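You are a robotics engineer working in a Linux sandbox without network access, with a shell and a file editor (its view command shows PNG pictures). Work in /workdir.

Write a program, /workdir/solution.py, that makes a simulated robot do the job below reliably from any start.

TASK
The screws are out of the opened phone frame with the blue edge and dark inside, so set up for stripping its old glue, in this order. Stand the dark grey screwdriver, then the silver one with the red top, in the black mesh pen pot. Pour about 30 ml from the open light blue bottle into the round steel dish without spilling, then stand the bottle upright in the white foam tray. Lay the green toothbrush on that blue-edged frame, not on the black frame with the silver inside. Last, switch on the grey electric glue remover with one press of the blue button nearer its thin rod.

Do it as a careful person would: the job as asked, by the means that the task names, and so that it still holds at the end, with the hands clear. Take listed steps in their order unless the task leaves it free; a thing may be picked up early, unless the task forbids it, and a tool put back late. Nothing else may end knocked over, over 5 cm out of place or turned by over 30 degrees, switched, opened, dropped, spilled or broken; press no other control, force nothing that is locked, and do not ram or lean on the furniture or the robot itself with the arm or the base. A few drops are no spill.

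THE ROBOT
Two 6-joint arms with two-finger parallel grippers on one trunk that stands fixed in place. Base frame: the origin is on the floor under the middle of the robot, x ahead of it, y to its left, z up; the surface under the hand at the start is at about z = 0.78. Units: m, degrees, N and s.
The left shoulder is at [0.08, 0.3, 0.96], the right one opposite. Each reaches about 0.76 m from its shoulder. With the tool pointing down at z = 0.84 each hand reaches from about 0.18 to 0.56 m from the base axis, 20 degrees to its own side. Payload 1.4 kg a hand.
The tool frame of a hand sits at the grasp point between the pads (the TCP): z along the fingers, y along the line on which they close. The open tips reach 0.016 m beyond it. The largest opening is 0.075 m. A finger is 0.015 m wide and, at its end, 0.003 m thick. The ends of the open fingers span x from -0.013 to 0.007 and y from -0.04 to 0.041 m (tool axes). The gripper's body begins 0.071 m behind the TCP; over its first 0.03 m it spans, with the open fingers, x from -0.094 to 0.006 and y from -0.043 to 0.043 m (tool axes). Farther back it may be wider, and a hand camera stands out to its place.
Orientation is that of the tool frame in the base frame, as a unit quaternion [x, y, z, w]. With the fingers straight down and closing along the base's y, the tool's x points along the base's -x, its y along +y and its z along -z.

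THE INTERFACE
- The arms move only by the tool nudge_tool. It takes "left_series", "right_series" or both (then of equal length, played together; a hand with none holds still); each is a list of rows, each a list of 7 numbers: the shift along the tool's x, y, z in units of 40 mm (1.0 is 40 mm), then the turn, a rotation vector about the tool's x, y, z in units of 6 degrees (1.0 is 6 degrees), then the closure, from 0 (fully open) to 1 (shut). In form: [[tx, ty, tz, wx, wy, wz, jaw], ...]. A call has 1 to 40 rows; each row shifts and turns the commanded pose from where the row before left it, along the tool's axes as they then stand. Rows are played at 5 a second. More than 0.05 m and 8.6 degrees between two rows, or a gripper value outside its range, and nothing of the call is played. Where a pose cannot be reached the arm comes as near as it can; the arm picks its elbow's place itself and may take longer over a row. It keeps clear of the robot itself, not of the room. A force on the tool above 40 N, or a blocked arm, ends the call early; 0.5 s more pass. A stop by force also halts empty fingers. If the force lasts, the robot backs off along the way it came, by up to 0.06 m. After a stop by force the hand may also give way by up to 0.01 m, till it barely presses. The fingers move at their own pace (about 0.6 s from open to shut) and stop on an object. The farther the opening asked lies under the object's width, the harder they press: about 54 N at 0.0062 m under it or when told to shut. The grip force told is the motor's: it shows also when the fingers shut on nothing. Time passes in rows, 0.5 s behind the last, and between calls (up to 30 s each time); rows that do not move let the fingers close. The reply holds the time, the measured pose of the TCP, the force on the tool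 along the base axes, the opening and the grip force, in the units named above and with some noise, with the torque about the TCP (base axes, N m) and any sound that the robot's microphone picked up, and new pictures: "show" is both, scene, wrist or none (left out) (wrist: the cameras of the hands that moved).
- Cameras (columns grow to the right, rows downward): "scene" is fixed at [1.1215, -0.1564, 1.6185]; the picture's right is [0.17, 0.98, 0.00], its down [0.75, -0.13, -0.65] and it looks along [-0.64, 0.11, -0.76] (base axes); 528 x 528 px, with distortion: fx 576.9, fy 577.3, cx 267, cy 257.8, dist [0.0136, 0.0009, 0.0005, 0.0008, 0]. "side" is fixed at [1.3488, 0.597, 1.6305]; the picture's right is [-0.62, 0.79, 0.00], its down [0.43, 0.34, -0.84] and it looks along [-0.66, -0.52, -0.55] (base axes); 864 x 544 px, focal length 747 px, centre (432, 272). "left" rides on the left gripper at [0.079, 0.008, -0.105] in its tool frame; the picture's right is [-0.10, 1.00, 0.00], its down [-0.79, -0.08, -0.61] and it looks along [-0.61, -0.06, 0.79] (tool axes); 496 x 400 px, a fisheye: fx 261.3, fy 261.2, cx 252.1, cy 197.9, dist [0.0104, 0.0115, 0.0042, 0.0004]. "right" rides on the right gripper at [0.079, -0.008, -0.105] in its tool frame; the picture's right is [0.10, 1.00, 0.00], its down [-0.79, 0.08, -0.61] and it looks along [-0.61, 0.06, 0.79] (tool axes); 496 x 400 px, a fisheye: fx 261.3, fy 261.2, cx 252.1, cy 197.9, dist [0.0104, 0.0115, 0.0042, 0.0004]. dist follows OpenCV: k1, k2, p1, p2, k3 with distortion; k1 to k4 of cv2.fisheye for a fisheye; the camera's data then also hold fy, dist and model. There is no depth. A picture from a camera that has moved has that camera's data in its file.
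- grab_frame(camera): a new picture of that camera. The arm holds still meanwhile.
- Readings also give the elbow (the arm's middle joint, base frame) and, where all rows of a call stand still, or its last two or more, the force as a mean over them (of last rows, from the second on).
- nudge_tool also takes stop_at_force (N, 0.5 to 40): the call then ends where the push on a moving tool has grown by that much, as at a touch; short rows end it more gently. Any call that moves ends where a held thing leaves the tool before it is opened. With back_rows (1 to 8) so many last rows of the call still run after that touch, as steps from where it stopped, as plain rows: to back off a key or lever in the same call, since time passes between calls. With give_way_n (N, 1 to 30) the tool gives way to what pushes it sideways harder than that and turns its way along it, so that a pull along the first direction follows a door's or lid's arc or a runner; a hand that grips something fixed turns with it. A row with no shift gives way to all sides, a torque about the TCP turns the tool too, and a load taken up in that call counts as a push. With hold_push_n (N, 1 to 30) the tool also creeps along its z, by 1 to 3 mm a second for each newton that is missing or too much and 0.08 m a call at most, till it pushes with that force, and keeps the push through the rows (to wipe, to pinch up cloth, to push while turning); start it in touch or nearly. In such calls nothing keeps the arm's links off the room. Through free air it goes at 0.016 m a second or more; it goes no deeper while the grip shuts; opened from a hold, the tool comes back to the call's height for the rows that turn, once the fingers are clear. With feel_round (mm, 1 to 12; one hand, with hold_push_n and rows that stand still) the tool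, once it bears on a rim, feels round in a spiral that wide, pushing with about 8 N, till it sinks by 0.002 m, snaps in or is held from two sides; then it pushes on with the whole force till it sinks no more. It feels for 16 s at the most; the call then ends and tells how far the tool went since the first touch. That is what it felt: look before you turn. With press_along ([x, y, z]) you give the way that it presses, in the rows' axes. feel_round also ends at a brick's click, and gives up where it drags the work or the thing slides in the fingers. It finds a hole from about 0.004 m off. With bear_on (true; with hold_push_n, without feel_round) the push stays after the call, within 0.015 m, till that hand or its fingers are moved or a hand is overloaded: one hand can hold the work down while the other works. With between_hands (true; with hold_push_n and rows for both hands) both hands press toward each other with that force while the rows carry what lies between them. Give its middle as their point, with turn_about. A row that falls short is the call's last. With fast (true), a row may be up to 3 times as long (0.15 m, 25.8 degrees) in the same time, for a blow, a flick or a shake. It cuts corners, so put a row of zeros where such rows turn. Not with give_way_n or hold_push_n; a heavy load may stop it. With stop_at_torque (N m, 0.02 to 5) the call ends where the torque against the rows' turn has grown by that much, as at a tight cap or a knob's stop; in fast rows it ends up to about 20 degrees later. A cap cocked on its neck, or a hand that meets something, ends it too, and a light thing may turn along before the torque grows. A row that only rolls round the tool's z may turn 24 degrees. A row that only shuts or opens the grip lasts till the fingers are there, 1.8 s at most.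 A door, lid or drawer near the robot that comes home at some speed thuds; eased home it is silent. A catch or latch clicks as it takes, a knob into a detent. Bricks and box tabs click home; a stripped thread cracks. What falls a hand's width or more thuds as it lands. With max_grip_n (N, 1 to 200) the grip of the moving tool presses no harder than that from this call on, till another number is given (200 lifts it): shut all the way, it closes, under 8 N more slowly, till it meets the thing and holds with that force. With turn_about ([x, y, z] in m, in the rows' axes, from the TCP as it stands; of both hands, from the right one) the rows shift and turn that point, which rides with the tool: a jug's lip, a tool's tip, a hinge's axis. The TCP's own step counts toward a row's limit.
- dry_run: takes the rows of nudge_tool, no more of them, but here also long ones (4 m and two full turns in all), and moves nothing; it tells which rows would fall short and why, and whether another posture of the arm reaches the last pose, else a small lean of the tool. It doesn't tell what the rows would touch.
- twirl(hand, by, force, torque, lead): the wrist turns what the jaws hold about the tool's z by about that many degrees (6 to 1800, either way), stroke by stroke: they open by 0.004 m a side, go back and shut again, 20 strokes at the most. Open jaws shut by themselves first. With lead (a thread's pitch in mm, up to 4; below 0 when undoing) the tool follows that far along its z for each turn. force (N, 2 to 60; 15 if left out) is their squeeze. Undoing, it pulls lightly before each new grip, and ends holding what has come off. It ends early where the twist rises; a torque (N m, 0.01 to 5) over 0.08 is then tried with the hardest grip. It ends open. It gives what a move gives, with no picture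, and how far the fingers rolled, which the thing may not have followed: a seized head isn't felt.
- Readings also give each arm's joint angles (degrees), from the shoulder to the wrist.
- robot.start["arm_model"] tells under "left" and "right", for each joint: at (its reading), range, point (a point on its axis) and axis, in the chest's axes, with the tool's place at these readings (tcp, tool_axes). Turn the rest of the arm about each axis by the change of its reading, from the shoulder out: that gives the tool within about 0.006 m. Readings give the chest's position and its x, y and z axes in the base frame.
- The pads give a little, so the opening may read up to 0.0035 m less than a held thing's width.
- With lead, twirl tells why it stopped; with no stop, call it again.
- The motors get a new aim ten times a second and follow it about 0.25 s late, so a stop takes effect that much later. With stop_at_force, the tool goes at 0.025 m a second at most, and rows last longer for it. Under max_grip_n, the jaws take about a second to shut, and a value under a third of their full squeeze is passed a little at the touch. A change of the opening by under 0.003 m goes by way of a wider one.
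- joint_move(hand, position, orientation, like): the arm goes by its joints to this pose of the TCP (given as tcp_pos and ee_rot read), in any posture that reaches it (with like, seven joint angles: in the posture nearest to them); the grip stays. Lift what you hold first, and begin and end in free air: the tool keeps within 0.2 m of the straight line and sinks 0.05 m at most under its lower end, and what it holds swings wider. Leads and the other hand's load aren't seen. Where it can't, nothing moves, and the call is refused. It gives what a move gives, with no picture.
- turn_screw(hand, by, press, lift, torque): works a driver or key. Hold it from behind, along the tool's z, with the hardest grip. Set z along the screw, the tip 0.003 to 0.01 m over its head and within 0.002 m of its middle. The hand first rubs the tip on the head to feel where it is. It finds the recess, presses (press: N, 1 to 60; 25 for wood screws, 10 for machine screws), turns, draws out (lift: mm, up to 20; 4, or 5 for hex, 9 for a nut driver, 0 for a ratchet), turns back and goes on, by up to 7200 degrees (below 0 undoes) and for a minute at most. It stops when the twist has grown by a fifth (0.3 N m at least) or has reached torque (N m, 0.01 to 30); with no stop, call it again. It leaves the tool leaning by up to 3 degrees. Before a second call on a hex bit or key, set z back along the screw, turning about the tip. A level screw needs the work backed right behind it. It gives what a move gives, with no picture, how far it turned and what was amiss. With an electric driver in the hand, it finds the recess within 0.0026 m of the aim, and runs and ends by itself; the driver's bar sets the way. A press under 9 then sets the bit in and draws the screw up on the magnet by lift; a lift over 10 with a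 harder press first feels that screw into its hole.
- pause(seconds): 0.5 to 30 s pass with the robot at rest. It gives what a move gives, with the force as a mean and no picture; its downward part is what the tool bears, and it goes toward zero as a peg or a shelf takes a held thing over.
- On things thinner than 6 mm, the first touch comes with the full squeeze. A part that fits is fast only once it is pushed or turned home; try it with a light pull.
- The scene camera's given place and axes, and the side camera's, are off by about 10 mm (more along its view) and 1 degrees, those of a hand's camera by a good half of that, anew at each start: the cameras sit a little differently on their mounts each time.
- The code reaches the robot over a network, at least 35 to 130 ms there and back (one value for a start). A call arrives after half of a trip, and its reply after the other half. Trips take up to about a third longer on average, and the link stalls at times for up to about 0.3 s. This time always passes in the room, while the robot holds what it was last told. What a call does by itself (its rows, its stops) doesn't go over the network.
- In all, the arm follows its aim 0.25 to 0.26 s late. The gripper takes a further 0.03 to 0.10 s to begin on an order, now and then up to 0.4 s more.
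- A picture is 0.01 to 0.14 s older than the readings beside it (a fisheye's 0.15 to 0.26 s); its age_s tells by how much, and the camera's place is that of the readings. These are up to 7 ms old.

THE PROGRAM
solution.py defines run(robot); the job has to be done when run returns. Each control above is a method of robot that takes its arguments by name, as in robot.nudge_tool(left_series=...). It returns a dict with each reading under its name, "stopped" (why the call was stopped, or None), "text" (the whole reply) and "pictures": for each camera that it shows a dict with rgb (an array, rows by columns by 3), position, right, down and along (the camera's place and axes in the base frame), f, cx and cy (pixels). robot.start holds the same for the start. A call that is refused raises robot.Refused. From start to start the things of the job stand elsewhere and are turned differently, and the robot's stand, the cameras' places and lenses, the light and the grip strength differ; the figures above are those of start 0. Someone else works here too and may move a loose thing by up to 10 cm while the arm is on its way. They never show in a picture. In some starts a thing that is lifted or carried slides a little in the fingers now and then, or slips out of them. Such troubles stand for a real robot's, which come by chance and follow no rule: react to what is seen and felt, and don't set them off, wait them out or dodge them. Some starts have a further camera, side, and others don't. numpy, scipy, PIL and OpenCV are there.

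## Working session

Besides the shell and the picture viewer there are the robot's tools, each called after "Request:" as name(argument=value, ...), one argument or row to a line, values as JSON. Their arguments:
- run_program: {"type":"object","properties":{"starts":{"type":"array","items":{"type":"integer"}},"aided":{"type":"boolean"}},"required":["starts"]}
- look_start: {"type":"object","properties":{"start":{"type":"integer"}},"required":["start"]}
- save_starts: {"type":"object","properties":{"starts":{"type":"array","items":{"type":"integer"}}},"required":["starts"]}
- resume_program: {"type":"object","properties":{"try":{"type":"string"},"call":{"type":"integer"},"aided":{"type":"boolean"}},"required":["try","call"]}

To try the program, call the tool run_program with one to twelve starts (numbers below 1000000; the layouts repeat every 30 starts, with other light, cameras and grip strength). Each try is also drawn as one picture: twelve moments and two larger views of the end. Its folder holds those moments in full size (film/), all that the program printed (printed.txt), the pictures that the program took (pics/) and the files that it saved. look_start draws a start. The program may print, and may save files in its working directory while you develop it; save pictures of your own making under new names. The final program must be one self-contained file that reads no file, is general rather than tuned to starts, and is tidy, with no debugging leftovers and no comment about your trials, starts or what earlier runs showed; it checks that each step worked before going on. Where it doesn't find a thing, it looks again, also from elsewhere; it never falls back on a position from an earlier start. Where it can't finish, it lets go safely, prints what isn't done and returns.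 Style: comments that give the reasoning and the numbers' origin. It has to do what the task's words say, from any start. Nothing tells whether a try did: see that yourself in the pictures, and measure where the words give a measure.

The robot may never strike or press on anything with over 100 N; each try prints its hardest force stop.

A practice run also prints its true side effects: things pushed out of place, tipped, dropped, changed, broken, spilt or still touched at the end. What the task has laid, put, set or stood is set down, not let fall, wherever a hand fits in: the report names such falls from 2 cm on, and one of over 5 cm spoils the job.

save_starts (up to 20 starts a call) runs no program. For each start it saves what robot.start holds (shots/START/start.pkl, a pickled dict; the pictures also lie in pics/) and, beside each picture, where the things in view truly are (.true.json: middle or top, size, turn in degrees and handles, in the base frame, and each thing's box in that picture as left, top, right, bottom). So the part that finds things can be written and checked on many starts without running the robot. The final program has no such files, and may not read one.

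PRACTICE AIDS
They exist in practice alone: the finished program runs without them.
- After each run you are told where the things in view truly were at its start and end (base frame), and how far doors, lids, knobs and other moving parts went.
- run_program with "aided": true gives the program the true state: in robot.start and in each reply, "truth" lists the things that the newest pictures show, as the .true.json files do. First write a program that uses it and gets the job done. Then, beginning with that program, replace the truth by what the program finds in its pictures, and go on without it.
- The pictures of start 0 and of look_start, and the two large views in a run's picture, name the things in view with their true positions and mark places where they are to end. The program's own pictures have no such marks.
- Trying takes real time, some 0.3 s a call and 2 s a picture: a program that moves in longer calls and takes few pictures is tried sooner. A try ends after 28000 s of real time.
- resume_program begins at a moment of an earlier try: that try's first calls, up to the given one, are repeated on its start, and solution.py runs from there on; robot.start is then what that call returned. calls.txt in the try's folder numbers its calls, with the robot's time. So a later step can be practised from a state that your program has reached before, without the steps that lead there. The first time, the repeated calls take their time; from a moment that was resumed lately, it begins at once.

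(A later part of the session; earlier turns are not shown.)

```bash
cd /workdir; ls; wc -l src/*.py; cat o0.txt o1.txt | tail -60
```

```text
__pycache__
ana.py
ana2.py
boxfit.py
build.sh
crop.py
dishcrop.py
ed.py
geo.py
grip.py
gt.pkl
kin.py
mock.py
o0.txt
o1.txt
off.py
p.out
pics
probe.npz
rp.py
runs
sfm.py
sheet.py
shots
solution.py
src
src_old
start0
t_all.py
t_bcol.py
t_bot.py
t_bv.py
t_cal.py
t_chk.py
t_chk2.py
t_close.py
t_col.py
t_dbg.py
t_det.py
t_dish.py
t_false.py
t_gauge.py
t_gt.py
t_hand.py
t_kin.py
t_lev.py
t_lev2.py
t_lev3.py
t_ortho.py
t_ov.py
t_peek.py
t_plan.py
t_probe.py
t_probe2.py
t_prof.py
t_rect.py
t_sum.py
t_sur.py
t_tip.py
t_tone.py
t_top.py
t_turn.py
t_why.py
tab.py
tab2.py
view
   197 src/a_geometry.py
   343 src/b_survey.py
   348 src/c_motion.py
   256 src/d_sight.py
    53 src/e_gauge.py
   136 src/f_cell.py
   157 src/g_ways.py
   280 src/h_hands.py
   246 src/i_job.py
    77 src/z_dev.py
     1 src/z_full.py
    14 src/z_p15.py
     7 src/z_res.py
  2115 total
silver screwdriver 0.70 023_start5 037 (503.6 -137.7 788.5 |153) [0.62, 0.6, 0.89, 0.59, 0.62, 0.98, 0.57, 0.99]
pen pot 0.73 023_start5 037 (447.4 -75.3 780.0 |0) [0.95, 0.82, 0.68, 0.55, 0.75]
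light blue bottle 0.66 023_start5 037 (497.1 -313.6 780.0 |0) [0.79, 0.58, 0.82, 0.5, 0.5, 0.97]
glue remover 0.68 023_start5 037 (654.1 -305.6 780.0 |-109) [0.82, 0.57, 0.48, 0.87, 0.99, 0.59]
dark grey screwdriver 0.67 023_start5 039 (553.3 -75.9 786.8 |-145) [0.76, 0.85, 0.9, 0.87, 0.69, 0.65, 0.45, 0.5]
blue-edged phone frame 0.63 023_start5 039 (612.9 -96.6 780.0 |-45) [0.51, 0.49, 0.86, 0.75, 0.67]
dark grey screwdriver 0.67 023_start5 041 (464.6 -366.9 786.8 |1) [0.75, 0.82, 0.66, 0.83, 0.59, 0.5, 0.51, 0.93]
silver screwdriver 0.67 023_start5 041 (507.0 -139.8 788.5 |154) [0.62, 0.68, 0.81, 0.92, 0.51, 0.97, 0.62, 0.5]
pen pot 0.73 023_start5 041 (470.8 -101.0 780.0 |0) [0.74, 0.93, 0.54, 0.75, 0.8]
light blue bottle 0.64 023_start5 041 (431.5 -307.8 780.0 |0) [0.62, 0.5, 0.65, 0.76, 0.54, 0.95]
dark grey screwdriver 0.73 023_start5 077 (379.5 -186.3 786.8 |99) [0.69, 0.9, 0.88, 0.5, 0.89, 0.97, 0.5, 0.81]
silver screwdriver 0.73 023_start5 077 (507.2 -138.1 788.5 |154) [0.73, 0.65, 0.87, 0.58, 0.59, 0.83, 0.79, 0.92]
pen pot 0.74 023_start5 077 (307.4 -111.4 780.0 |0) [0.81, 0.74, 0.73, 0.66, 0.8]
light blue bottle 0.74 023_start5 077 (406.5 -73.9 780.0 |0) [0.75, 0.57, 0.74, 0.74, 0.77, 0.95]
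glue remover 0.66 023_start5 077 (563.8 -255.9 780.0 |-20) [0.98, 0.5, 0.89, 0.5, 0.5, 0.95]
dark grey screwdriver 0.69 023_start5 079 (339.3 188.8 786.8 |-88) [0.77, 0.73, 0.93, 0.57, 0.53, 0.66, 0.56, 0.97]
pen pot 0.72 023_start5 079 (643.0 320.4 780.0 |0) [0.65, 0.84, 0.5, 0.93, 0.85]
light blue bottle 0.71 023_start5 079 (552.0 226.6 780.0 |0) [0.6, 0.72, 0.62, 0.78, 0.79, 0.85]
steel dish 0.86 023_start5 079 (318.6 256.5 780.0 |0) [0.98, 0.87, 0.88, 0.74]
white foam tray 0.63 023_start5 079 (582.5 295.0 780.0 |61) [0.6, 0.48, 0.92, 0.63]
dark grey screwdriver 0.62 023_start5 092 (500.2 -159.4 786.8 |5) [0.29, 0.86, 0.67, 0.47, 0.63, 0.85, 0.81, 1.0]
silver screwdriver 0.69 023_start5 092 (505.9 -140.7 788.5 |150) [0.57, 0.78, 0.84, 0.44, 0.69, 0.88, 0.61, 1.0]
green toothbrush 0.72 023_start5 092 (456.8 -67.3 786.0 |-32) [0.97, 0.96, 0.5, 0.78, 0.5, 0.98]
pen pot 0.70 023_start5 092 (483.3 -50.6 780.0 |0) [0.63, 0.84, 0.54, 0.83, 0.76]
light blue bottle 0.67 023_start5 092 (438.2 -92.8 780.0 |0) [0.46, 0.76, 0.67, 0.52, 0.94, 0.89]
dark grey screwdriver 0.70 023_start15 001 (506.4 -228.2 786.8 |92) [0.63, 0.77, 0.58, 0.61, 0.72, 0.74, 0.72, 0.99]
silver screwdriver 0.64 023_start15 001 (225.8 -325.8 788.5 |-58) [0.52, 0.52, 0.56, 0.9, 0.69, 0.82, 0.88, 0.5]
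pen pot 0.66 023_start15 001 (250.8 -358.0 780.0 |0) [0.45, 0.88, 0.59, 0.72, 0.81]
light blue bottle 0.68 023_start15 001 (236.5 -339.9 780.0 |0) [0.63, 0.59, 0.56, 0.69, 0.76, 0.97]
steel dish 0.73 023_start15 001 (526.3 -253.5 780.0 |0) [0.98, 0.7, 0.75, 0.59]
dark grey screwdriver 0.69 023_start15 003 (445.7 -62.7 786.8 |41) [0.75, 0.58, 0.68, 0.99, 0.44, 0.59, 0.82, 1.0]
silver screwdriver 0.65 023_start15 003 (257.7 -371.6 788.5 |-0) [0.76, 0.5, 0.73, 0.97, 0.5, 0.5, 0.64, 0.88]
green toothbrush 0.70 023_start15 003 (518.5 -170.0 786.0 |79) [0.49, 0.94, 0.76, 0.89, 0.86, 0.5]
pen pot 0.63 023_start15 003 (372.6 -115.4 780.0 |0) [0.75, 0.69, 0.45, 0.63, 0.69]
steel dish 0.71 023_start15 003 (526.8 -255.5 780.0 |0) [0.93, 0.72, 0.76, 0.54]
dark grey screwdriver 0.69 023_start15 011 (277.4 -450.9 786.8 |94) [0.53, 0.74, 0.65, 0.88, 0.87, 0.66, 0.5, 0.97]
silver screwdriver 0.70 023_start15 011 (238.7 -323.2 788.5 |-70) [0.71, 0.63, 0.65, 0.59, 0.59, 0.9, 0.69, 0.97]
pen pot 0.77 023_start15 011 (382.7 -307.5 780.0 |0) [0.75, 0.95, 0.58, 0.7, 0.99]
dark grey screwdriver 0.92 023_start15 023 (493.3 -113.3 786.8 |20) [0.88, 0.97, 0.93, 0.86, 0.93, 0.98, 0.82, 1.0]
pen pot 0.78 023_start15 023 (461.7 0.4 780.0 |0) [0.82, 0.89, 0.76, 0.58, 0.98]
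light blue bottle 0.69 023_start15 023 (697.5 -121.3 780.0 |0) [0.76, 0.54, 0.88, 0.69, 0.5, 0.98]
steel dish 0.77 023_start15 023 (516.8 -253.3 780.0 |0) [0.98, 0.71, 0.81, 0.65]
white foam tray 0.71 023_start15 023 (576.3 -261.3 780.0 |-164) [0.77, 0.47, 0.97, 0.79]
blue-edged phone frame 0.66 023_start15 023 (523.3 6.0 780.0 |180) [0.52, 0.53, 0.93, 0.98, 0.6]
dark grey screwdriver 0.65 023_start15 051 (480.6 -333.0 786.8 |-132) [0.27, 0.92, 0.94, 0.5, 0.68, 0.82, 0.9, 0.96]
green toothbrush 0.78 023_start15 051 (492.8 -303.3 786.0 |77) [0.74, 0.98, 0.8, 0.94, 0.5, 0.96]
pen pot 0.74 023_start15 051 (411.5 -301.2 780.0 |0) [0.74, 0.87, 0.5, 0.84, 0.93]
light blue bottle 0.73 023_start15 051 (700.7 -115.7 780.0 |0) [0.72, 0.57, 0.95, 0.51, 0.91, 0.98]
steel dish 0.95 023_start15 051 (450.4 -23.9 780.0 |0) [0.98, 0.9, 0.97, 0.98]
white foam tray 0.76 023_start15 051 (592.6 -258.6 780.0 |13) [0.68, 0.61, 0.93, 0.89]
blue-edged phone frame 0.68 023_start15 051 (540.7 -283.2 780.0 |96) [0.62, 0.79, 0.96, 0.56, 0.61]
glue remover 0.71 023_start15 051 (620.9 -303.1 780.0 |-50) [0.73, 0.69, 0.74, 0.97, 0.53, 0.75]
dark grey screwdriver 0.66 023_start15 064 (507.8 -334.5 786.8 |-161) [0.44, 0.68, 0.99, 0.77, 0.46, 0.52, 0.92, 0.96]
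light blue bottle 0.64 023_start15 064 (560.8 -315.3 780.0 |0) [0.69, 0.89, 0.74, 0.5, 0.5, 0.66]
steel dish 0.75 023_start15 064 (655.2 -459.5 780.0 |0) [1.0, 0.73, 0.66, 0.69]
white foam tray 0.91 023_start15 064 (692.6 -413.7 780.0 |-128) [0.83, 0.86, 0.99, 0.98]
glue remover 0.64 023_start15 064 (528.5 -317.9 780.0 |-143) [0.96, 0.5, 0.74, 0.97, 0.49, 0.48]
dark grey screwdriver 0.69 023_start15 066 (456.6 -631.2 786.8 |-147) [0.69, 0.74, 0.65, 0.92, 0.88, 0.5, 0.5, 0.86]
light blue bottle 0.65 023_start15 066 (243.2 -675.1 780.0 |0) [0.89, 0.73, 0.95, 0.5, 0.5, 0.57]
steel dish 0.71 023_start15 066 (339.4 -697.1 780.0 |0) [1.0, 0.69, 0.61, 0.65]
```

```bash
cd /workdir; cat src/a_geometry.py src/b_survey.py
```

```text
from contextlib import contextmanager

import cv2
import numpy as np
from scipy import ndimage, sparse
from scipy.sparse import csgraph
from scipy.sparse.linalg import spsolve
from scipy.spatial.transform import Rotation

BENCH = 0.78        # height of the work surface, from the robot's description
FULL_OPEN = 0.075   # the gripper's largest opening
UP = np.array([0.0, 0.0, 1.0])
SIDES = ("left", "right")


class Setback(Exception):
    """A step did not work out; the message tells why."""


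# ---------------------------------------------------------------------------
# Geometry. A pose is a 4 x 4 matrix; most helpers take whole stacks of them.
# ---------------------------------------------------------------------------

def unit(v):
    v = np.asarray(v, float)
    return v / np.linalg.norm(v, axis=-1, keepdims=True)


def skew(v):
    half = np.zeros(v.shape[:-1] + (3, 3))
    half[..., 1, 0], half[..., 0, 2], half[..., 2, 1] = v[..., 2], v[..., 1], v[..., 0]
    return half - half.swapaxes(-1, -2)


def pose(rotation=np.eye(3), position=np.zeros(3)):
    rotation, position = np.asarray(rotation, float), np.asarray(position, float)
    out = np.zeros(np.broadcast_shapes(rotation.shape[:-2], position.shape[:-1]) + (4, 4))
    out[..., :3, :3], out[..., :3, 3], out[..., 3, 3] = rotation, position, 1
    return out


def shift(x=0.0, y=0.0, z=0.0):
    return pose(position=np.stack(np.broadcast_arrays(x, y, z), -1))


def turn(axis, angle):
    """A turn by `angle` (radians) about the axis "x", "y" or "z", or about a unit vector."""
    k = skew(np.eye(3)["xyz".index(axis)] if isinstance(axis, str) else axis)
    angle = np.asarray(angle, float)[..., None, None]
    return pose(np.eye(3) + np.sin(angle) * k + (1 - np.cos(angle)) * (k @ k))


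def twist(six):
    """The pose for a rotation vector followed by a position."""
    return pose(Rotation.from_rotvec(six[:3]).as_matrix(), six[3:])


def rotvec(frame):
    return Rotation.from_matrix(frame[..., :3, :3]).as_rotvec()


def inverse(frame):
    back = frame[..., :3, :3].swapaxes(-1, -2)
    return pose(back, -(back @ frame[..., :3, 3:])[..., 0])


def apply(frame, points):
    return points @ frame[..., :3, :3].swapaxes(-1, -2) + frame[..., None, :3, 3]


def from_axes(axes, position):
    """The pose with these (rounded) x, y and z axes."""
    u, _, v = np.linalg.svd(np.array(axes, float).T)
    return pose(u @ v, position)


def blend(a, b, part):
    """The pose `part` of the way from a to b, along a straight line and the shortest turn."""
    swing = Rotation.from_rotvec(part * rotvec(inverse(a) @ b)).as_matrix()
    return pose(a[:3, :3] @ swing, a[:3, 3] + part * (b[:3, 3] - a[:3, 3]))


def heading(frame):
    """The direction of a frame's x axis, seen from above."""
    return np.arctan2(frame[..., 1, 0], frame[..., 0, 0])


def apart(a, b):
    return np.linalg.norm(a[..., :3, 3] - b[..., :3, 3], axis=-1)


def drift(a, b):
    """How far a thing has moved between two poses, at its worst end."""
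    ends = np.array([[-0.06, 0, 0], [0.06, 0, 0]])
    return np.linalg.norm(apply(a, ends) - apply(b, ends), axis=-1).max(-1)


def combinations(*choices):
    """One flat array for each choice; together they list every combination."""
    return [grid.ravel() for grid in np.meshgrid(*choices, indexing="ij")]


DOWN = turn("y", np.pi)   # fingers straight down, closing along y


class Chain:
    """One arm's kinematics in the base frame, from the robot's own arm model."""

    JOINTS = [0, 1, 3, 4, 5, 6]   # the third of the seven listed joints does not exist on this arm

    def __init__(self, start, side):
        model = start["arm_model"][side]
        chest = from_axes(start["chest axes"], start["chest position"])
        self.at = np.radians(model["at"])[self.JOINTS]
        self.limits = np.radians(model["range"])[self.JOINTS]
        self.points = apply(chest, np.array(model["point"])[self.JOINTS])
        self.axes = unit(np.array(model["axis"])[self.JOINTS]) @ chest[:3, :3].T
        self.home = chest @ from_axes(model["tool_axes"], model["tcp"])
        # The closed-form inverse needs the link sizes. They are read off in a square posture:
        # the arm ahead, the upper arm upright and the hand straight down.
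        self.square = np.radians([0, 0, 90, 90, 90, 0])
        points, axes = self.joints(self.square)
        self.tool = self.forward(self.square)
        self.base, self.shoulder = points[0], points[1]
        self.upper, self.fore = points[2] - points[1], points[3] - points[2]
        self.drop = points[3, 2] - points[4, 2]
        self.wrist = apply(inverse(self.tool), np.array([[*points[5, :2], points[4, 2]]]))[0]
        self.signs = np.sign([axes[0, 2], axes[4, 0], axes[5, 2]])

    def links(self, q):
        """How each link is displaced from the model's posture."""
        out, total = [], np.eye(4)
        for j in range(6):
            step = turn(self.axes[j], q[..., j] - self.at[j])
            step[..., :3, 3] = self.points[j] - step[..., :3, :3] @ self.points[j]
            total = total @ step
            out.append(total)
        return np.stack(out, -3)

    def forward(self, q):
        return self.links(q)[..., 5, :, :] @ self.home

    def joints(self, q):
        """A point on each joint's axis, and the axis."""
        links = self.links(q)
        return (apply(links, self.points[:, None])[..., 0, :],
                (links[..., :3, :3] @ self.axes[..., None])[..., 0])

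    def outreach(self, q):
        """How far the wrist lies ahead of the base's axis; over it, the arm would have to whirl round."""
        shoulder, elbow, pitch = np.moveaxis(np.cumsum((q - self.square)[..., 1:4], -1), -1, 0)
        return (self.shoulder[0] - self.base[0] - self.drop * np.sin(pitch)
                + sum(link[0] * np.cos(angle) + link[2] * np.sin(angle)
                      for link, angle in ((self.upper, shoulder), (self.fore, elbow))))

    def backward(self, tool):
        """Joint angles, elbow up, for a tool pose; NaN where the arm is too short."""
        wrist = apply(tool, self.wrist[None])[..., 0, :] - self.base
        bearing = np.arctan2(wrist[..., 1], wrist[..., 0])
        local = turn("z", -bearing) @ tool
        pitch = np.arctan2(local[..., 0, 2], local[..., 2, 2]) % (2 * np.pi)
        yaw = np.arcsin(np.clip(local[..., 1, 2], -1, 1))
        rest = turn("x", -yaw) @ turn("y", np.pi - pitch) @ local @ inverse(self.tool)
        roll = np.arctan2(rest[..., 1, 0], rest[..., 0, 0])
        offset = self.shoulder - self.base
        out = np.hypot(wrist[..., 0], wrist[..., 1]) - offset[0] - self.drop * np.sin(pitch)
        high = wrist[..., 2] - offset[2] - self.drop * np.cos(pitch)
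        a, b = np.linalg.norm(self.upper), np.linalg.norm(self.fore)
        with np.errstate(invalid="ignore"):
            bend = np.arccos((out ** 2 + high ** 2 - a * a - b * b) / (2 * a * b))
        lean = np.arctan2(out, high) - np.arctan2(b * np.sin(bend), a + b * np.cos(bend))
        shoulder = lean - np.arctan2(self.upper[0], self.upper[2])
        elbow = lean + bend - np.arctan2(self.fore[0], self.fore[2]) - shoulder
        return self.square + np.stack([bearing * self.signs[0], shoulder, elbow,
                                       pitch - np.pi - shoulder - elbow,
                                       yaw * self.signs[1], roll * self.signs[2]], -1)


# ---------------------------------------------------------------------------
# The hand's shape, in the tool frame
# ---------------------------------------------------------------------------

TIP = 0.016   # how far the fingertips reach beyond the TCP
# A finger is a triangular plate with its straight edge on the camera's side. Sections of it,
# measured in the hand cameras' pictures: z, the x of its slanted edge, its thickness.
FINGER = np.array([[TIP, -0.004, 0.003], [0.004, -0.012, 0.004], [-0.016, -0.026, 0.009],
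                   [-0.039, -0.048, 0.017], [-0.052, -0.066, 0.024], [-0.060, -0.094, 0.025]])
FINGER_EDGE = 0.006


def finger_points(opening, sign, count=12):
    """Points on the four long edges of one finger and down the middle of its back."""
    z = np.linspace(TIP, FINGER[-1, 0], count)
    slant, thick = (np.interp(-z, -FINGER[:, 0], FINGER[:, k]) for k in (1, 2))
    edge = np.full(count, FINGER_EDGE)
    lines = [(edge, 0 * z), (slant, 0 * z), (edge, thick), (slant, thick / 2), ((edge + slant) / 2, thick)]
    return np.vstack([np.c_[x, sign * (opening / 2 + y), z] for x, y in lines])


# ---------------------------------------------------------------------------
# Pictures, and the self-calibration that makes all cameras and both arms agree
# ---------------------------------------------------------------------------

ORANGE = np.array([190.0, 126.0, 66.0])   # the bench's colour, to which all pictures are balanced


def colour(darkest, lightest, red, blue):
    """A range of colours: of brightness, and of log(red / green) and log(blue / green)."""
    low, high = np.array([np.log([darkest + 4, lightest + 4]), red, blue], np.float32).T
    return [((low + high) / 2, (high - low) / 2)]


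def likeness(tones, ranges):
    """1 well inside one of these ranges of colours, 0.5 on its border and 0 far outside."""
    away = [np.square(np.square((tones[..., :3] - middle) / half)).sum(-1) for middle, half in ranges]
    return 1 / (1 + np.square(np.min(away, 0)))


# Read off balanced pictures, in which grey looks a little blue.
BARE = colour(35, 330, (0.28, 0.53), (-0.88, -0.38))
GROUND = BARE + colour(35, 130, (0.52, 0.95), (-0.1, 0.36))   # the bench or its dark red work mat
DARK = colour(4, 125, (-0.48, 0.27), (-0.32, 0.45))
BLACK = colour(-2, 62, (-2.0, 0.4), (-0.4, 1.6))
STEEL = colour(50, 450, (-0.42, 0.26), (-0.32, 0.40))
SILVER = colour(75, 450, (-0.38, 0.18), (-0.22, 0.38))
CAP = colour(85, 450, (-0.38, 0.3), (-0.22, 0.38))
WHITE = colour(135, 400, (-0.32, 0.10), (-0.15, 0.28))
RED = colour(15, 190, (0.58, 2.6), (-0.35, 1.3))
CRIMSON = colour(25, 260, (0.55, 2.6), (0.32, 1.4))   # bluer than the mat
GREEN = colour(70, 330, (-0.70, 0.06), (-0.40, 0.03))
LIGHT_BLUE = (colour(22, 260, (-0.75, -0.17), (0.06, 0.39)) + colour(22, 260, (-1.1, -0.44), (0.12, 0.48))
              + colour(8, 200, (-2.0, -0.75), (0.2, 0.7)))   # greener than other blue things, at any depth of shade
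BLUE = colour(50, 260, (-1.0, -0.15), (0.24, 0.9))


class View:
    """One picture with its lens and its pose. The survey keeps `frame` corrected."""

    def __init__(self, camera, picture, tool=None, opening=0.0):
        self.camera, self.lens = camera, picture
        self.told = from_axes([picture[k] for k in ("right", "down", "along")], picture["position"])
        self.frame = self.told
        self.told_tool = self.tool = tool     # the hand's pose, for a hand camera
        self.wobble = np.zeros(6)             # what the arm's error model leaves unexplained
        self.usable = self._usable(opening)
        # Cameras differ in gain and colour cast, so each picture is balanced on the orange bench.
        smooth = cv2.GaussianBlur(picture["rgb"].astype(np.float32), (0, 0), 0.6)
        red, green, blue = np.moveaxis(smooth, -1, 0)
        warm = (red > 70) & (green > 0.45 * red) & (green < 0.82 * red) & (blue < 0.7 * green)
        gain = ORANGE / np.median(smooth[warm], 0) if warm.sum() > 500 else 1
        self.smooth = (smooth * gain).astype(np.float32)
        red, green, blue = np.moveaxis(np.log(self.smooth + 4), -1, 0)
        # Brightness and hue apart, so that shade changes only the first; then where the room is seen.
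        self.tones = np.dstack([(red + green + blue) / 3, red - green, blue - green, self.usable])
        self.bench, self.ground = ((likeness(self.tones, shade) > 0.5) * self.usable for shade in (BARE, GROUND))

    @property
    def eye(self):
        return self.frame[:3, 3]

    def pixels(self, points):
        """Where these points of the base frame lie in the picture."""
        frame = self.frame.astype(points.dtype)
        x, y, z = np.moveaxis((points - frame[:3, 3]) @ frame[:3, :3], -1, 0)
        k = [float(value) for value in self.lens.get("dist", np.zeros(5))]
        if self.lens.get("model") == "fisheye":
            r = np.sqrt(x * x + y * y) + 1e-9
            angle = np.arctan2(r, z)
            a2 = angle * angle
            scale = angle * (1 + a2 * (k[0] + a2 * (k[1] + a2 * (k[2] + a2 * k[3])))) / r
            u, v = x * scale, y * scale
        else:
            x, y = x / np.maximum(z, 0.01), y / np.maximum(z, 0.01)
            r2 = x * x + y * y
            scale = 1 + r2 * (k[0] + r2 * (k[1] + r2 * k[4]))
            u = x * scale + 2 * k[2] * x * y + k[3] * (r2 + 2 * x * x)
            v = y * scale + 2 * k[3] * x * y + k[2] * (r2 + 2 * y * y)
        return np.stack([self.lens["f"] * u + self.lens["cx"],
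                         self.lens.get("fy", self.lens["f"]) * v + self.lens["cy"]], -1)

    def detail(self, points):
        """How much this view counts at a point: its pixels per square millimetre of bench."""
        line = self.eye - points
        return 1e-6 * self.lens["f"] ** 2 * (0.3 + 0.7 * abs(unit(line)[..., 2])) / (line ** 2).sum(-1)

    def sample(self, image, points):
        """The values of a picture-sized array at these points; zero outside the picture."""
        where = self.pixels(points).astype(np.float32)
        where = where.reshape(-1, where.shape[-2], 2)
        values = np.concatenate([cv2.remap(image, where[i:i + 30000], None, cv2.INTER_LINEAR)
                                 for i in range(0, len(where), 30000)])   # OpenCV's size limit
        return values.reshape(points.shape[:-1] + image.shape[2:])

    def hide(self, shape):
        """Leave out of all fits what lies behind these balls (rows of x, y, z and radius)."""
        lines = shape[:, :3] - self.eye
        far = np.linalg.norm(lines, axis=1)
        ahead = lines @ self.frame[:3, 2] > 0.3 * far
        shown = np.ones(self.usable.shape, np.float32)
        for centre, radius in zip(self.pixels(shape[ahead, :3]), self.lens["f"] * shape[ahead, 3] / far[ahead]):
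            cv2.circle(shown, tuple(int(k) for k in centre), int(1.2 * radius) + 3, 0, -1)
        self.tones[..., 3] *= shown
        self.ground = self.ground * shown
        return self

    def _usable(self, opening):
        """1 where the picture shows the room, 0 on its own hand and in the fisheye's dark corners."""
        height, width = self.lens["rgb"].shape[:2]
        usable = np.ones((height, width), np.float32)
        if self.tool is not None:
            parts = [finger_points(opening, sign) for sign in (-1, 1)]
            outlines = [self.pixels(apply(self.tool, part)) for part in parts]
            base = np.vstack(outlines)[:, 1].max() - 0.12 * height   # the body fills the rest below
            for outline in outlines:
                cv2.fillConvexPoly(usable, cv2.convexHull(outline.astype(np.int32)), 0)
            usable[int(base):] = 0
            rows, columns = np.indices(usable.shape)
            usable[np.hypot(columns - width / 2, rows - height / 2) > 0.57 * width] = 0
            # The camera sits up to some 8 mm off its nominal place, which is about 18 px on the fingers.
            usable = cv2.erode(usable, cv2.getStructuringElement(cv2.MORPH_ELLIPSE, (37, 37)))
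        return usable


def plan_grid(xs, ys, z):
    return np.stack(np.broadcast_arrays(xs[:, None], ys[None, :], z), -1)


class Survey:
    """Bundle adjustment of all pictures, with the arms' errors among the unknowns.

    The arms are read 2 to 6 degrees off, but nearly all of that is one fixed offset in each joint.
    Small patches on the bench are matched from picture to picture, and the joint offsets and all
    cameras' mounts are solved for. That brings hands and cameras to agree within 1 to 2 mm.
    """

    # Expected size of each unknown (radians, m), from the robot's description.
    JOINT, HAND_MOUNT, FIXED_MOUNT = [0.05] * 6, [0.008] * 3 + [0.004] * 3, [0.02] * 3 + [0.012] * 3
    WOBBLE = [0.0025] * 3 + [0.0007] * 3   # play and sag, which the offsets do not explain
    TIPS = np.array([[0.004, -0.0395, TIP], [0.004, 0.0395, TIP]])   # the open fingers' very ends
    HALF = 10                              # a patch has 2 * HALF + 1 cells a side

    def __init__(self, chains):
        self.chains = chains
        self.offsets = {side: np.zeros(6) for side in SIDES}
        self.mounts = {camera: np.zeros(6) for camera in (*SIDES, "scene", "side")}
        self.views = []
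        self.marks = np.zeros((0, 3))   # the patches' places
        self.sources = []               # for each: the view that it is cut from, and its ray there
        self.bare = []                  # for each: whether it is a speck on the bare bench
        self.sightings = {}             # (view number, mark number) -> ray in the camera's frame
        self.tips = {}                  # side -> a view of its camera, and the open fingertips' pixels

    def correct(self, side, told):
        """The true pose of a tool that is read at `told`."""
        chain = self.chains[side]
        q = chain.backward(told)
        if np.isnan(q).any():
            return told
        return chain.forward(q + self.offsets[side]) @ inverse(chain.forward(q)) @ told

    def place(self, view):
        """Set a view's pose from the present calibration."""
        if view.tool is None:
            view.frame = view.told.copy()
        else:
            view.tool = self.correct(view.camera, view.told_tool)
            view.frame = view.tool @ inverse(view.told_tool) @ view.told
        view.frame = view.frame @ twist(self.mounts[view.camera] + view.wobble)
        return view

    def add(self, view):
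        """Tie a new picture to the earlier ones and improve the calibration with it."""
        tied = {v for v, _ in self.sightings}
        known = sum(v.camera == view.camera for i, v in enumerate(self.views) if i in tied)
        self.views.append(self.place(view))
        new, old = len(self.views) - 1, len(self.marks)
        if old:
            if known < 4:   # 6 degrees at 0.5 m and a slant are some 8 cm on the bench
                self._match(new, range(old), cell=0.002, reach=40)
                self._solve([30, 15, 8, 4, 2, 2])
            self._match(new, range(old), cell=0.0013, reach=9)
            self._solve([4, 2, 1])
        self._spawn(new)
        for other in range(new):
            self._match(other, range(old, len(self.marks)), cell=0.0013, reach=7)
        if old:
            self._solve([2, 1, 1])
        return view

    def find_tips(self, views):
        """Find the open fingertips in a hand's pictures; that fixes the camera against its fingers."""
        view = views[0]
        # The fingers are dark in every picture, while the background is bright in at least one.
        brightest = np.max([v.smooth[..., 0] for v in views], 0)
        found = []
        for u, v in view.pixels(apply(view.tool, self.TIPS)).astype(int):
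            crop = cv2.resize(brightest[v - 25:v + 35, u - 25:u + 25], None, fx=4, fy=4)
            parts, _ = ndimage.label(crop < (crop.min() + np.percentile(crop, 80)) / 2)
            rows, columns = np.nonzero(parts == np.bincount(parts[-1], minlength=2)[1:].argmax() + 1)
            end = rows < rows.min(initial=0x7fff) + 8
            if not 20 < end.sum() < 300 or rows.min() == 0:   # no slim tip stands out
                return
            found.append([u - 25 + (columns[end].mean() - 1.5) / 4, v - 25 + (rows.min() - 2) / 4])
        self.tips[view.camera] = view, np.array(found)
        self._solve([2, 1, 1])

    def _tip_terms(self):
        """The fingertips' misses and their slopes, as rows of the least-squares problem."""
        slopes, misses = np.zeros((4 * len(SIDES), 6 * len(self._unknowns()))), np.zeros(4 * len(SIDES))
        for k, side in enumerate(SIDES):
            if side in self.tips:
                view, found = self.tips[side]
                tips = apply(view.frame @ twist(view.wobble) @ inverse(view.frame) @ view.tool, self.TIPS)
                seen = view.pixels(tips)
                misses[4 * k:4 * k + 4] = (seen - found).ravel()
                for i, nudge in enumerate(1e-4 * np.eye(6)):
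                    moved = apply(view.frame @ twist(-nudge) @ inverse(view.frame), tips)
                    slopes[4 * k:4 * k + 4, 6 * (2 + k) + i] = (view.pixels(moved) - seen).ravel() / 1e-4
        trust = 2 / (1 + misses ** 2 / 25)   # good to half a pixel, unless something else was found
        return slopes * trust[:, None], misses * trust

    def _patches(self, view, centres, cell, half):
        """Top views round these points; the rectifying makes far-apart viewpoints comparable."""
        steps = cell * np.arange(-half, half + 1)
        patches = view.sample(view.smooth, centres[:, None, None] + plan_grid(steps, steps, 0))
        return [cv2.GaussianBlur(patch, (0, 0), 0.0014 / cell) for patch in patches]

    @staticmethod
    def _sees(view, points, margin):
        """Whether a square round each point is in plain view, and not too far off or slanted."""
        square = points[:, None] + margin * plan_grid(np.arange(-1, 2), np.arange(-1, 2), 0).reshape(-1, 3)
        line = view.eye - points
        steep = line[:, 2] > 0.42 * np.linalg.norm(line, axis=1)
        return steep & (view.sample(view.usable, square).min(1) > 0.5)

    def _match(self, number, marks, cell, reach):
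        view, marks = self.views[number], np.array(marks, int)
        if len(marks):
            marks = marks[self._sees(view, self.marks[marks], 0.012)]
        for m in marks:
            source, ray = self.sources[m]
            self.sightings.pop((number, m), None)
            line = source.frame[:3, :3] @ ray
            centre = source.eye + line * (self.marks[m, 2] - source.eye[2]) / line[2]
            patch = self._patches(source, centre[None], cell, self.HALF)[0]
            window = self._patches(view, self.marks[m][None], cell, self.HALF + reach)[0]
            score = cv2.matchTemplate(window, patch, cv2.TM_CCOEFF_NORMED)
            i, j = np.unravel_index(score.argmax(), score.shape)
            if score[i, j] < 0.8 or min(i, j) == 0 or max(i, j) == 2 * reach:
                continue
            fine = [(a - c) / (2 * (a + c - 2 * b) - 1e-9)
                    for a, b, c in (score[i - 1:i + 2, j], score[i, j - 1:j + 2])]
            found = self.marks[m] + cell * np.array([i + fine[0] - reach, j + fine[1] - reach, 0])
            self.sightings[number, m] = unit((found - view.eye) @ view.frame[:3, :3])

    def _spawn(self, number):
        """Make new marks from the corners in this view that no mark accounts for yet."""
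        view, cell = self.views[number], 0.002
        xs, ys = np.arange(0.05, 0.9, cell), np.arange(-0.85, 0.85, cell)
        grid = plan_grid(xs, ys, BENCH + 0.004)
        top = cv2.GaussianBlur(view.sample(view.smooth, grid), (0, 0), 0.8)
        bench = view.sample(view.bench, grid)
        free = self._sees(view, grid[::2, ::2].reshape(-1, 3), 0.016).reshape(grid[::2, ::2].shape[:2])
        free = cv2.resize(free.astype(np.uint8), bench.shape[::-1], interpolation=cv2.INTER_NEAREST)
        free &= cv2.blur(bench, (61, 61)) > 0.15   # on the bench, not on the floor beside it
        for v, m in self.sightings:
            if v == number:
                x, y, _ = self.marks[m]
                cv2.circle(free, (int((y - ys[0]) / cell), int((x - xs[0]) / cell)), 8, 0, -1)
        corners = cv2.goodFeaturesToTrack(top.mean(2), 150 if number == 0 else 50, 0.01, 8,
                                          mask=free, blockSize=5)
        for j, i in ([] if corners is None else corners[:, 0].astype(int)):
            ray = unit((grid[i, j] - view.eye) @ view.frame[:3, :3])
            self.sightings[number, len(self.marks)] = ray
            self.marks = np.vstack([self.marks, grid[i, j]])
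            self.sources.append((view, ray))
            self.bare.append(bench[max(i - 6, 0):i + 7, max(j - 6, 0):j + 7].mean() > 0.85)

    def _unknowns(self):
        """All calibration vectors, each with its expected size."""
        return ([(self.offsets[side], self.JOINT) for side in SIDES]
                + [(mount, self.HAND_MOUNT if camera in SIDES else self.FIXED_MOUNT)
                   for camera, mount in self.mounts.items()]
                + [(view.wobble, self.WOBBLE if view.camera in SIDES else [1e-6] * 6) for view in self.views])

    def _view_slopes(self):
        """How each view turns and shifts, in the base frame, with each unknown."""
        slopes = sparse.lil_matrix((6 * len(self.views), 6 * len(self._unknowns())))
        for i, view in enumerate(self.views):
            rows, own = slice(6 * i, 6 * i + 6), np.kron(np.eye(2), view.frame[:3, :3])
            blocks = {2 + list(self.mounts).index(view.camera): own, 2 + len(self.mounts) + i: own}
            if view.camera in SIDES:
                chain = self.chains[view.camera]
                points, axes = chain.joints(np.nan_to_num(chain.backward(view.tool)))
                blocks[SIDES.index(view.camera)] = np.c_[axes, np.cross(axes, view.eye - points)].T
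            for k, block in blocks.items():
                slopes[rows, 6 * k:6 * k + 6] = block
        return slopes.tocsr()

    def _solve(self, tolerances):
        """Gauss-Newton steps. Each discounts the sightings that miss by more than its tolerance (px)."""
        vi, mi = np.array(list(self.sightings)).T
        rays = np.array(list(self.sightings.values()))
        across = unit(np.cross(rays, [0, 1, 0]))
        focal = np.array([view.lens["f"] for view in self.views])[vi, None, None]
        across = np.stack([across, np.cross(rays, across)], 1) * focal
        columns = np.c_[6 * vi[:, None] + np.arange(6), 6 * len(self.views) + 3 * mi[:, None] + np.arange(3)]
        where = np.repeat(np.arange(2 * len(vi)), 9), np.repeat(columns, 2, 0).ravel()
        unknowns, bare = self._unknowns(), np.array(self.bare)
        for tolerance in tolerances:
            frames = np.array([view.frame for view in self.views])[vi]
            line = self.marks[mi] - frames[:, :3, 3]
            far = np.linalg.norm(line, axis=1)[:, None]
            slope = across @ frames[:, :3, :3].swapaxes(1, 2) / far[..., None]
            miss = (slope @ line[..., None])[..., 0]
            slope -= miss[..., None] * (line / far ** 2)[:, None]
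            weight = 1 / tolerance / (1 + (miss ** 2).sum(1) / tolerance ** 2)
            entries = np.concatenate([slope @ skew(line), -slope, slope], 2) * weight[:, None, None]
            jacobian = sparse.csr_matrix((entries.ravel(), where),
                                         (2 * len(vi), 6 * len(self.views) + self.marks.size))
            jacobian = jacobian @ sparse.block_diag([self._view_slopes(), sparse.eye(self.marks.size)])
            tip_slopes, tip_misses = self._tip_terms()
            tip_slopes = np.pad(tip_slopes, ((0, 0), (0, self.marks.size)))
            jacobian = sparse.vstack([jacobian, sparse.csr_matrix(tip_slopes)])
            misses = np.r_[(miss * weight[:, None]).ravel(), tip_misses]
            # Specks lie on the bench itself; other marks mostly on flat things, some higher.
            rise = self.marks[:, 2] - BENCH - np.where(bare, 0.0005, 0.006)
            spread = np.hypot(np.where(bare, 0.002, 0.01), 1.5 * rise)
            stiffness = np.r_[np.concatenate([size for _, size in unknowns]),
                              np.c_[np.full((len(rise), 2), 0.3), spread].ravel()] ** -2
            away = np.r_[np.concatenate([value for value, _ in unknowns]),
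                         np.c_[np.zeros((len(rise), 2)), rise].ravel()]
            step = -spsolve((jacobian.T @ jacobian + sparse.diags(stiffness)).tocsc(),
                            jacobian.T @ misses + stiffness * away)
            for k, (value, _) in enumerate(unknowns):
                value += step[6 * k:6 * k + 6]
            self.marks += step[6 * len(unknowns):].reshape(-1, 3)
            for view in self.views:
                self.place(view)
        self.agreeing = np.bincount(vi[np.linalg.norm(miss, axis=1) < 1.5], minlength=len(self.views))
```

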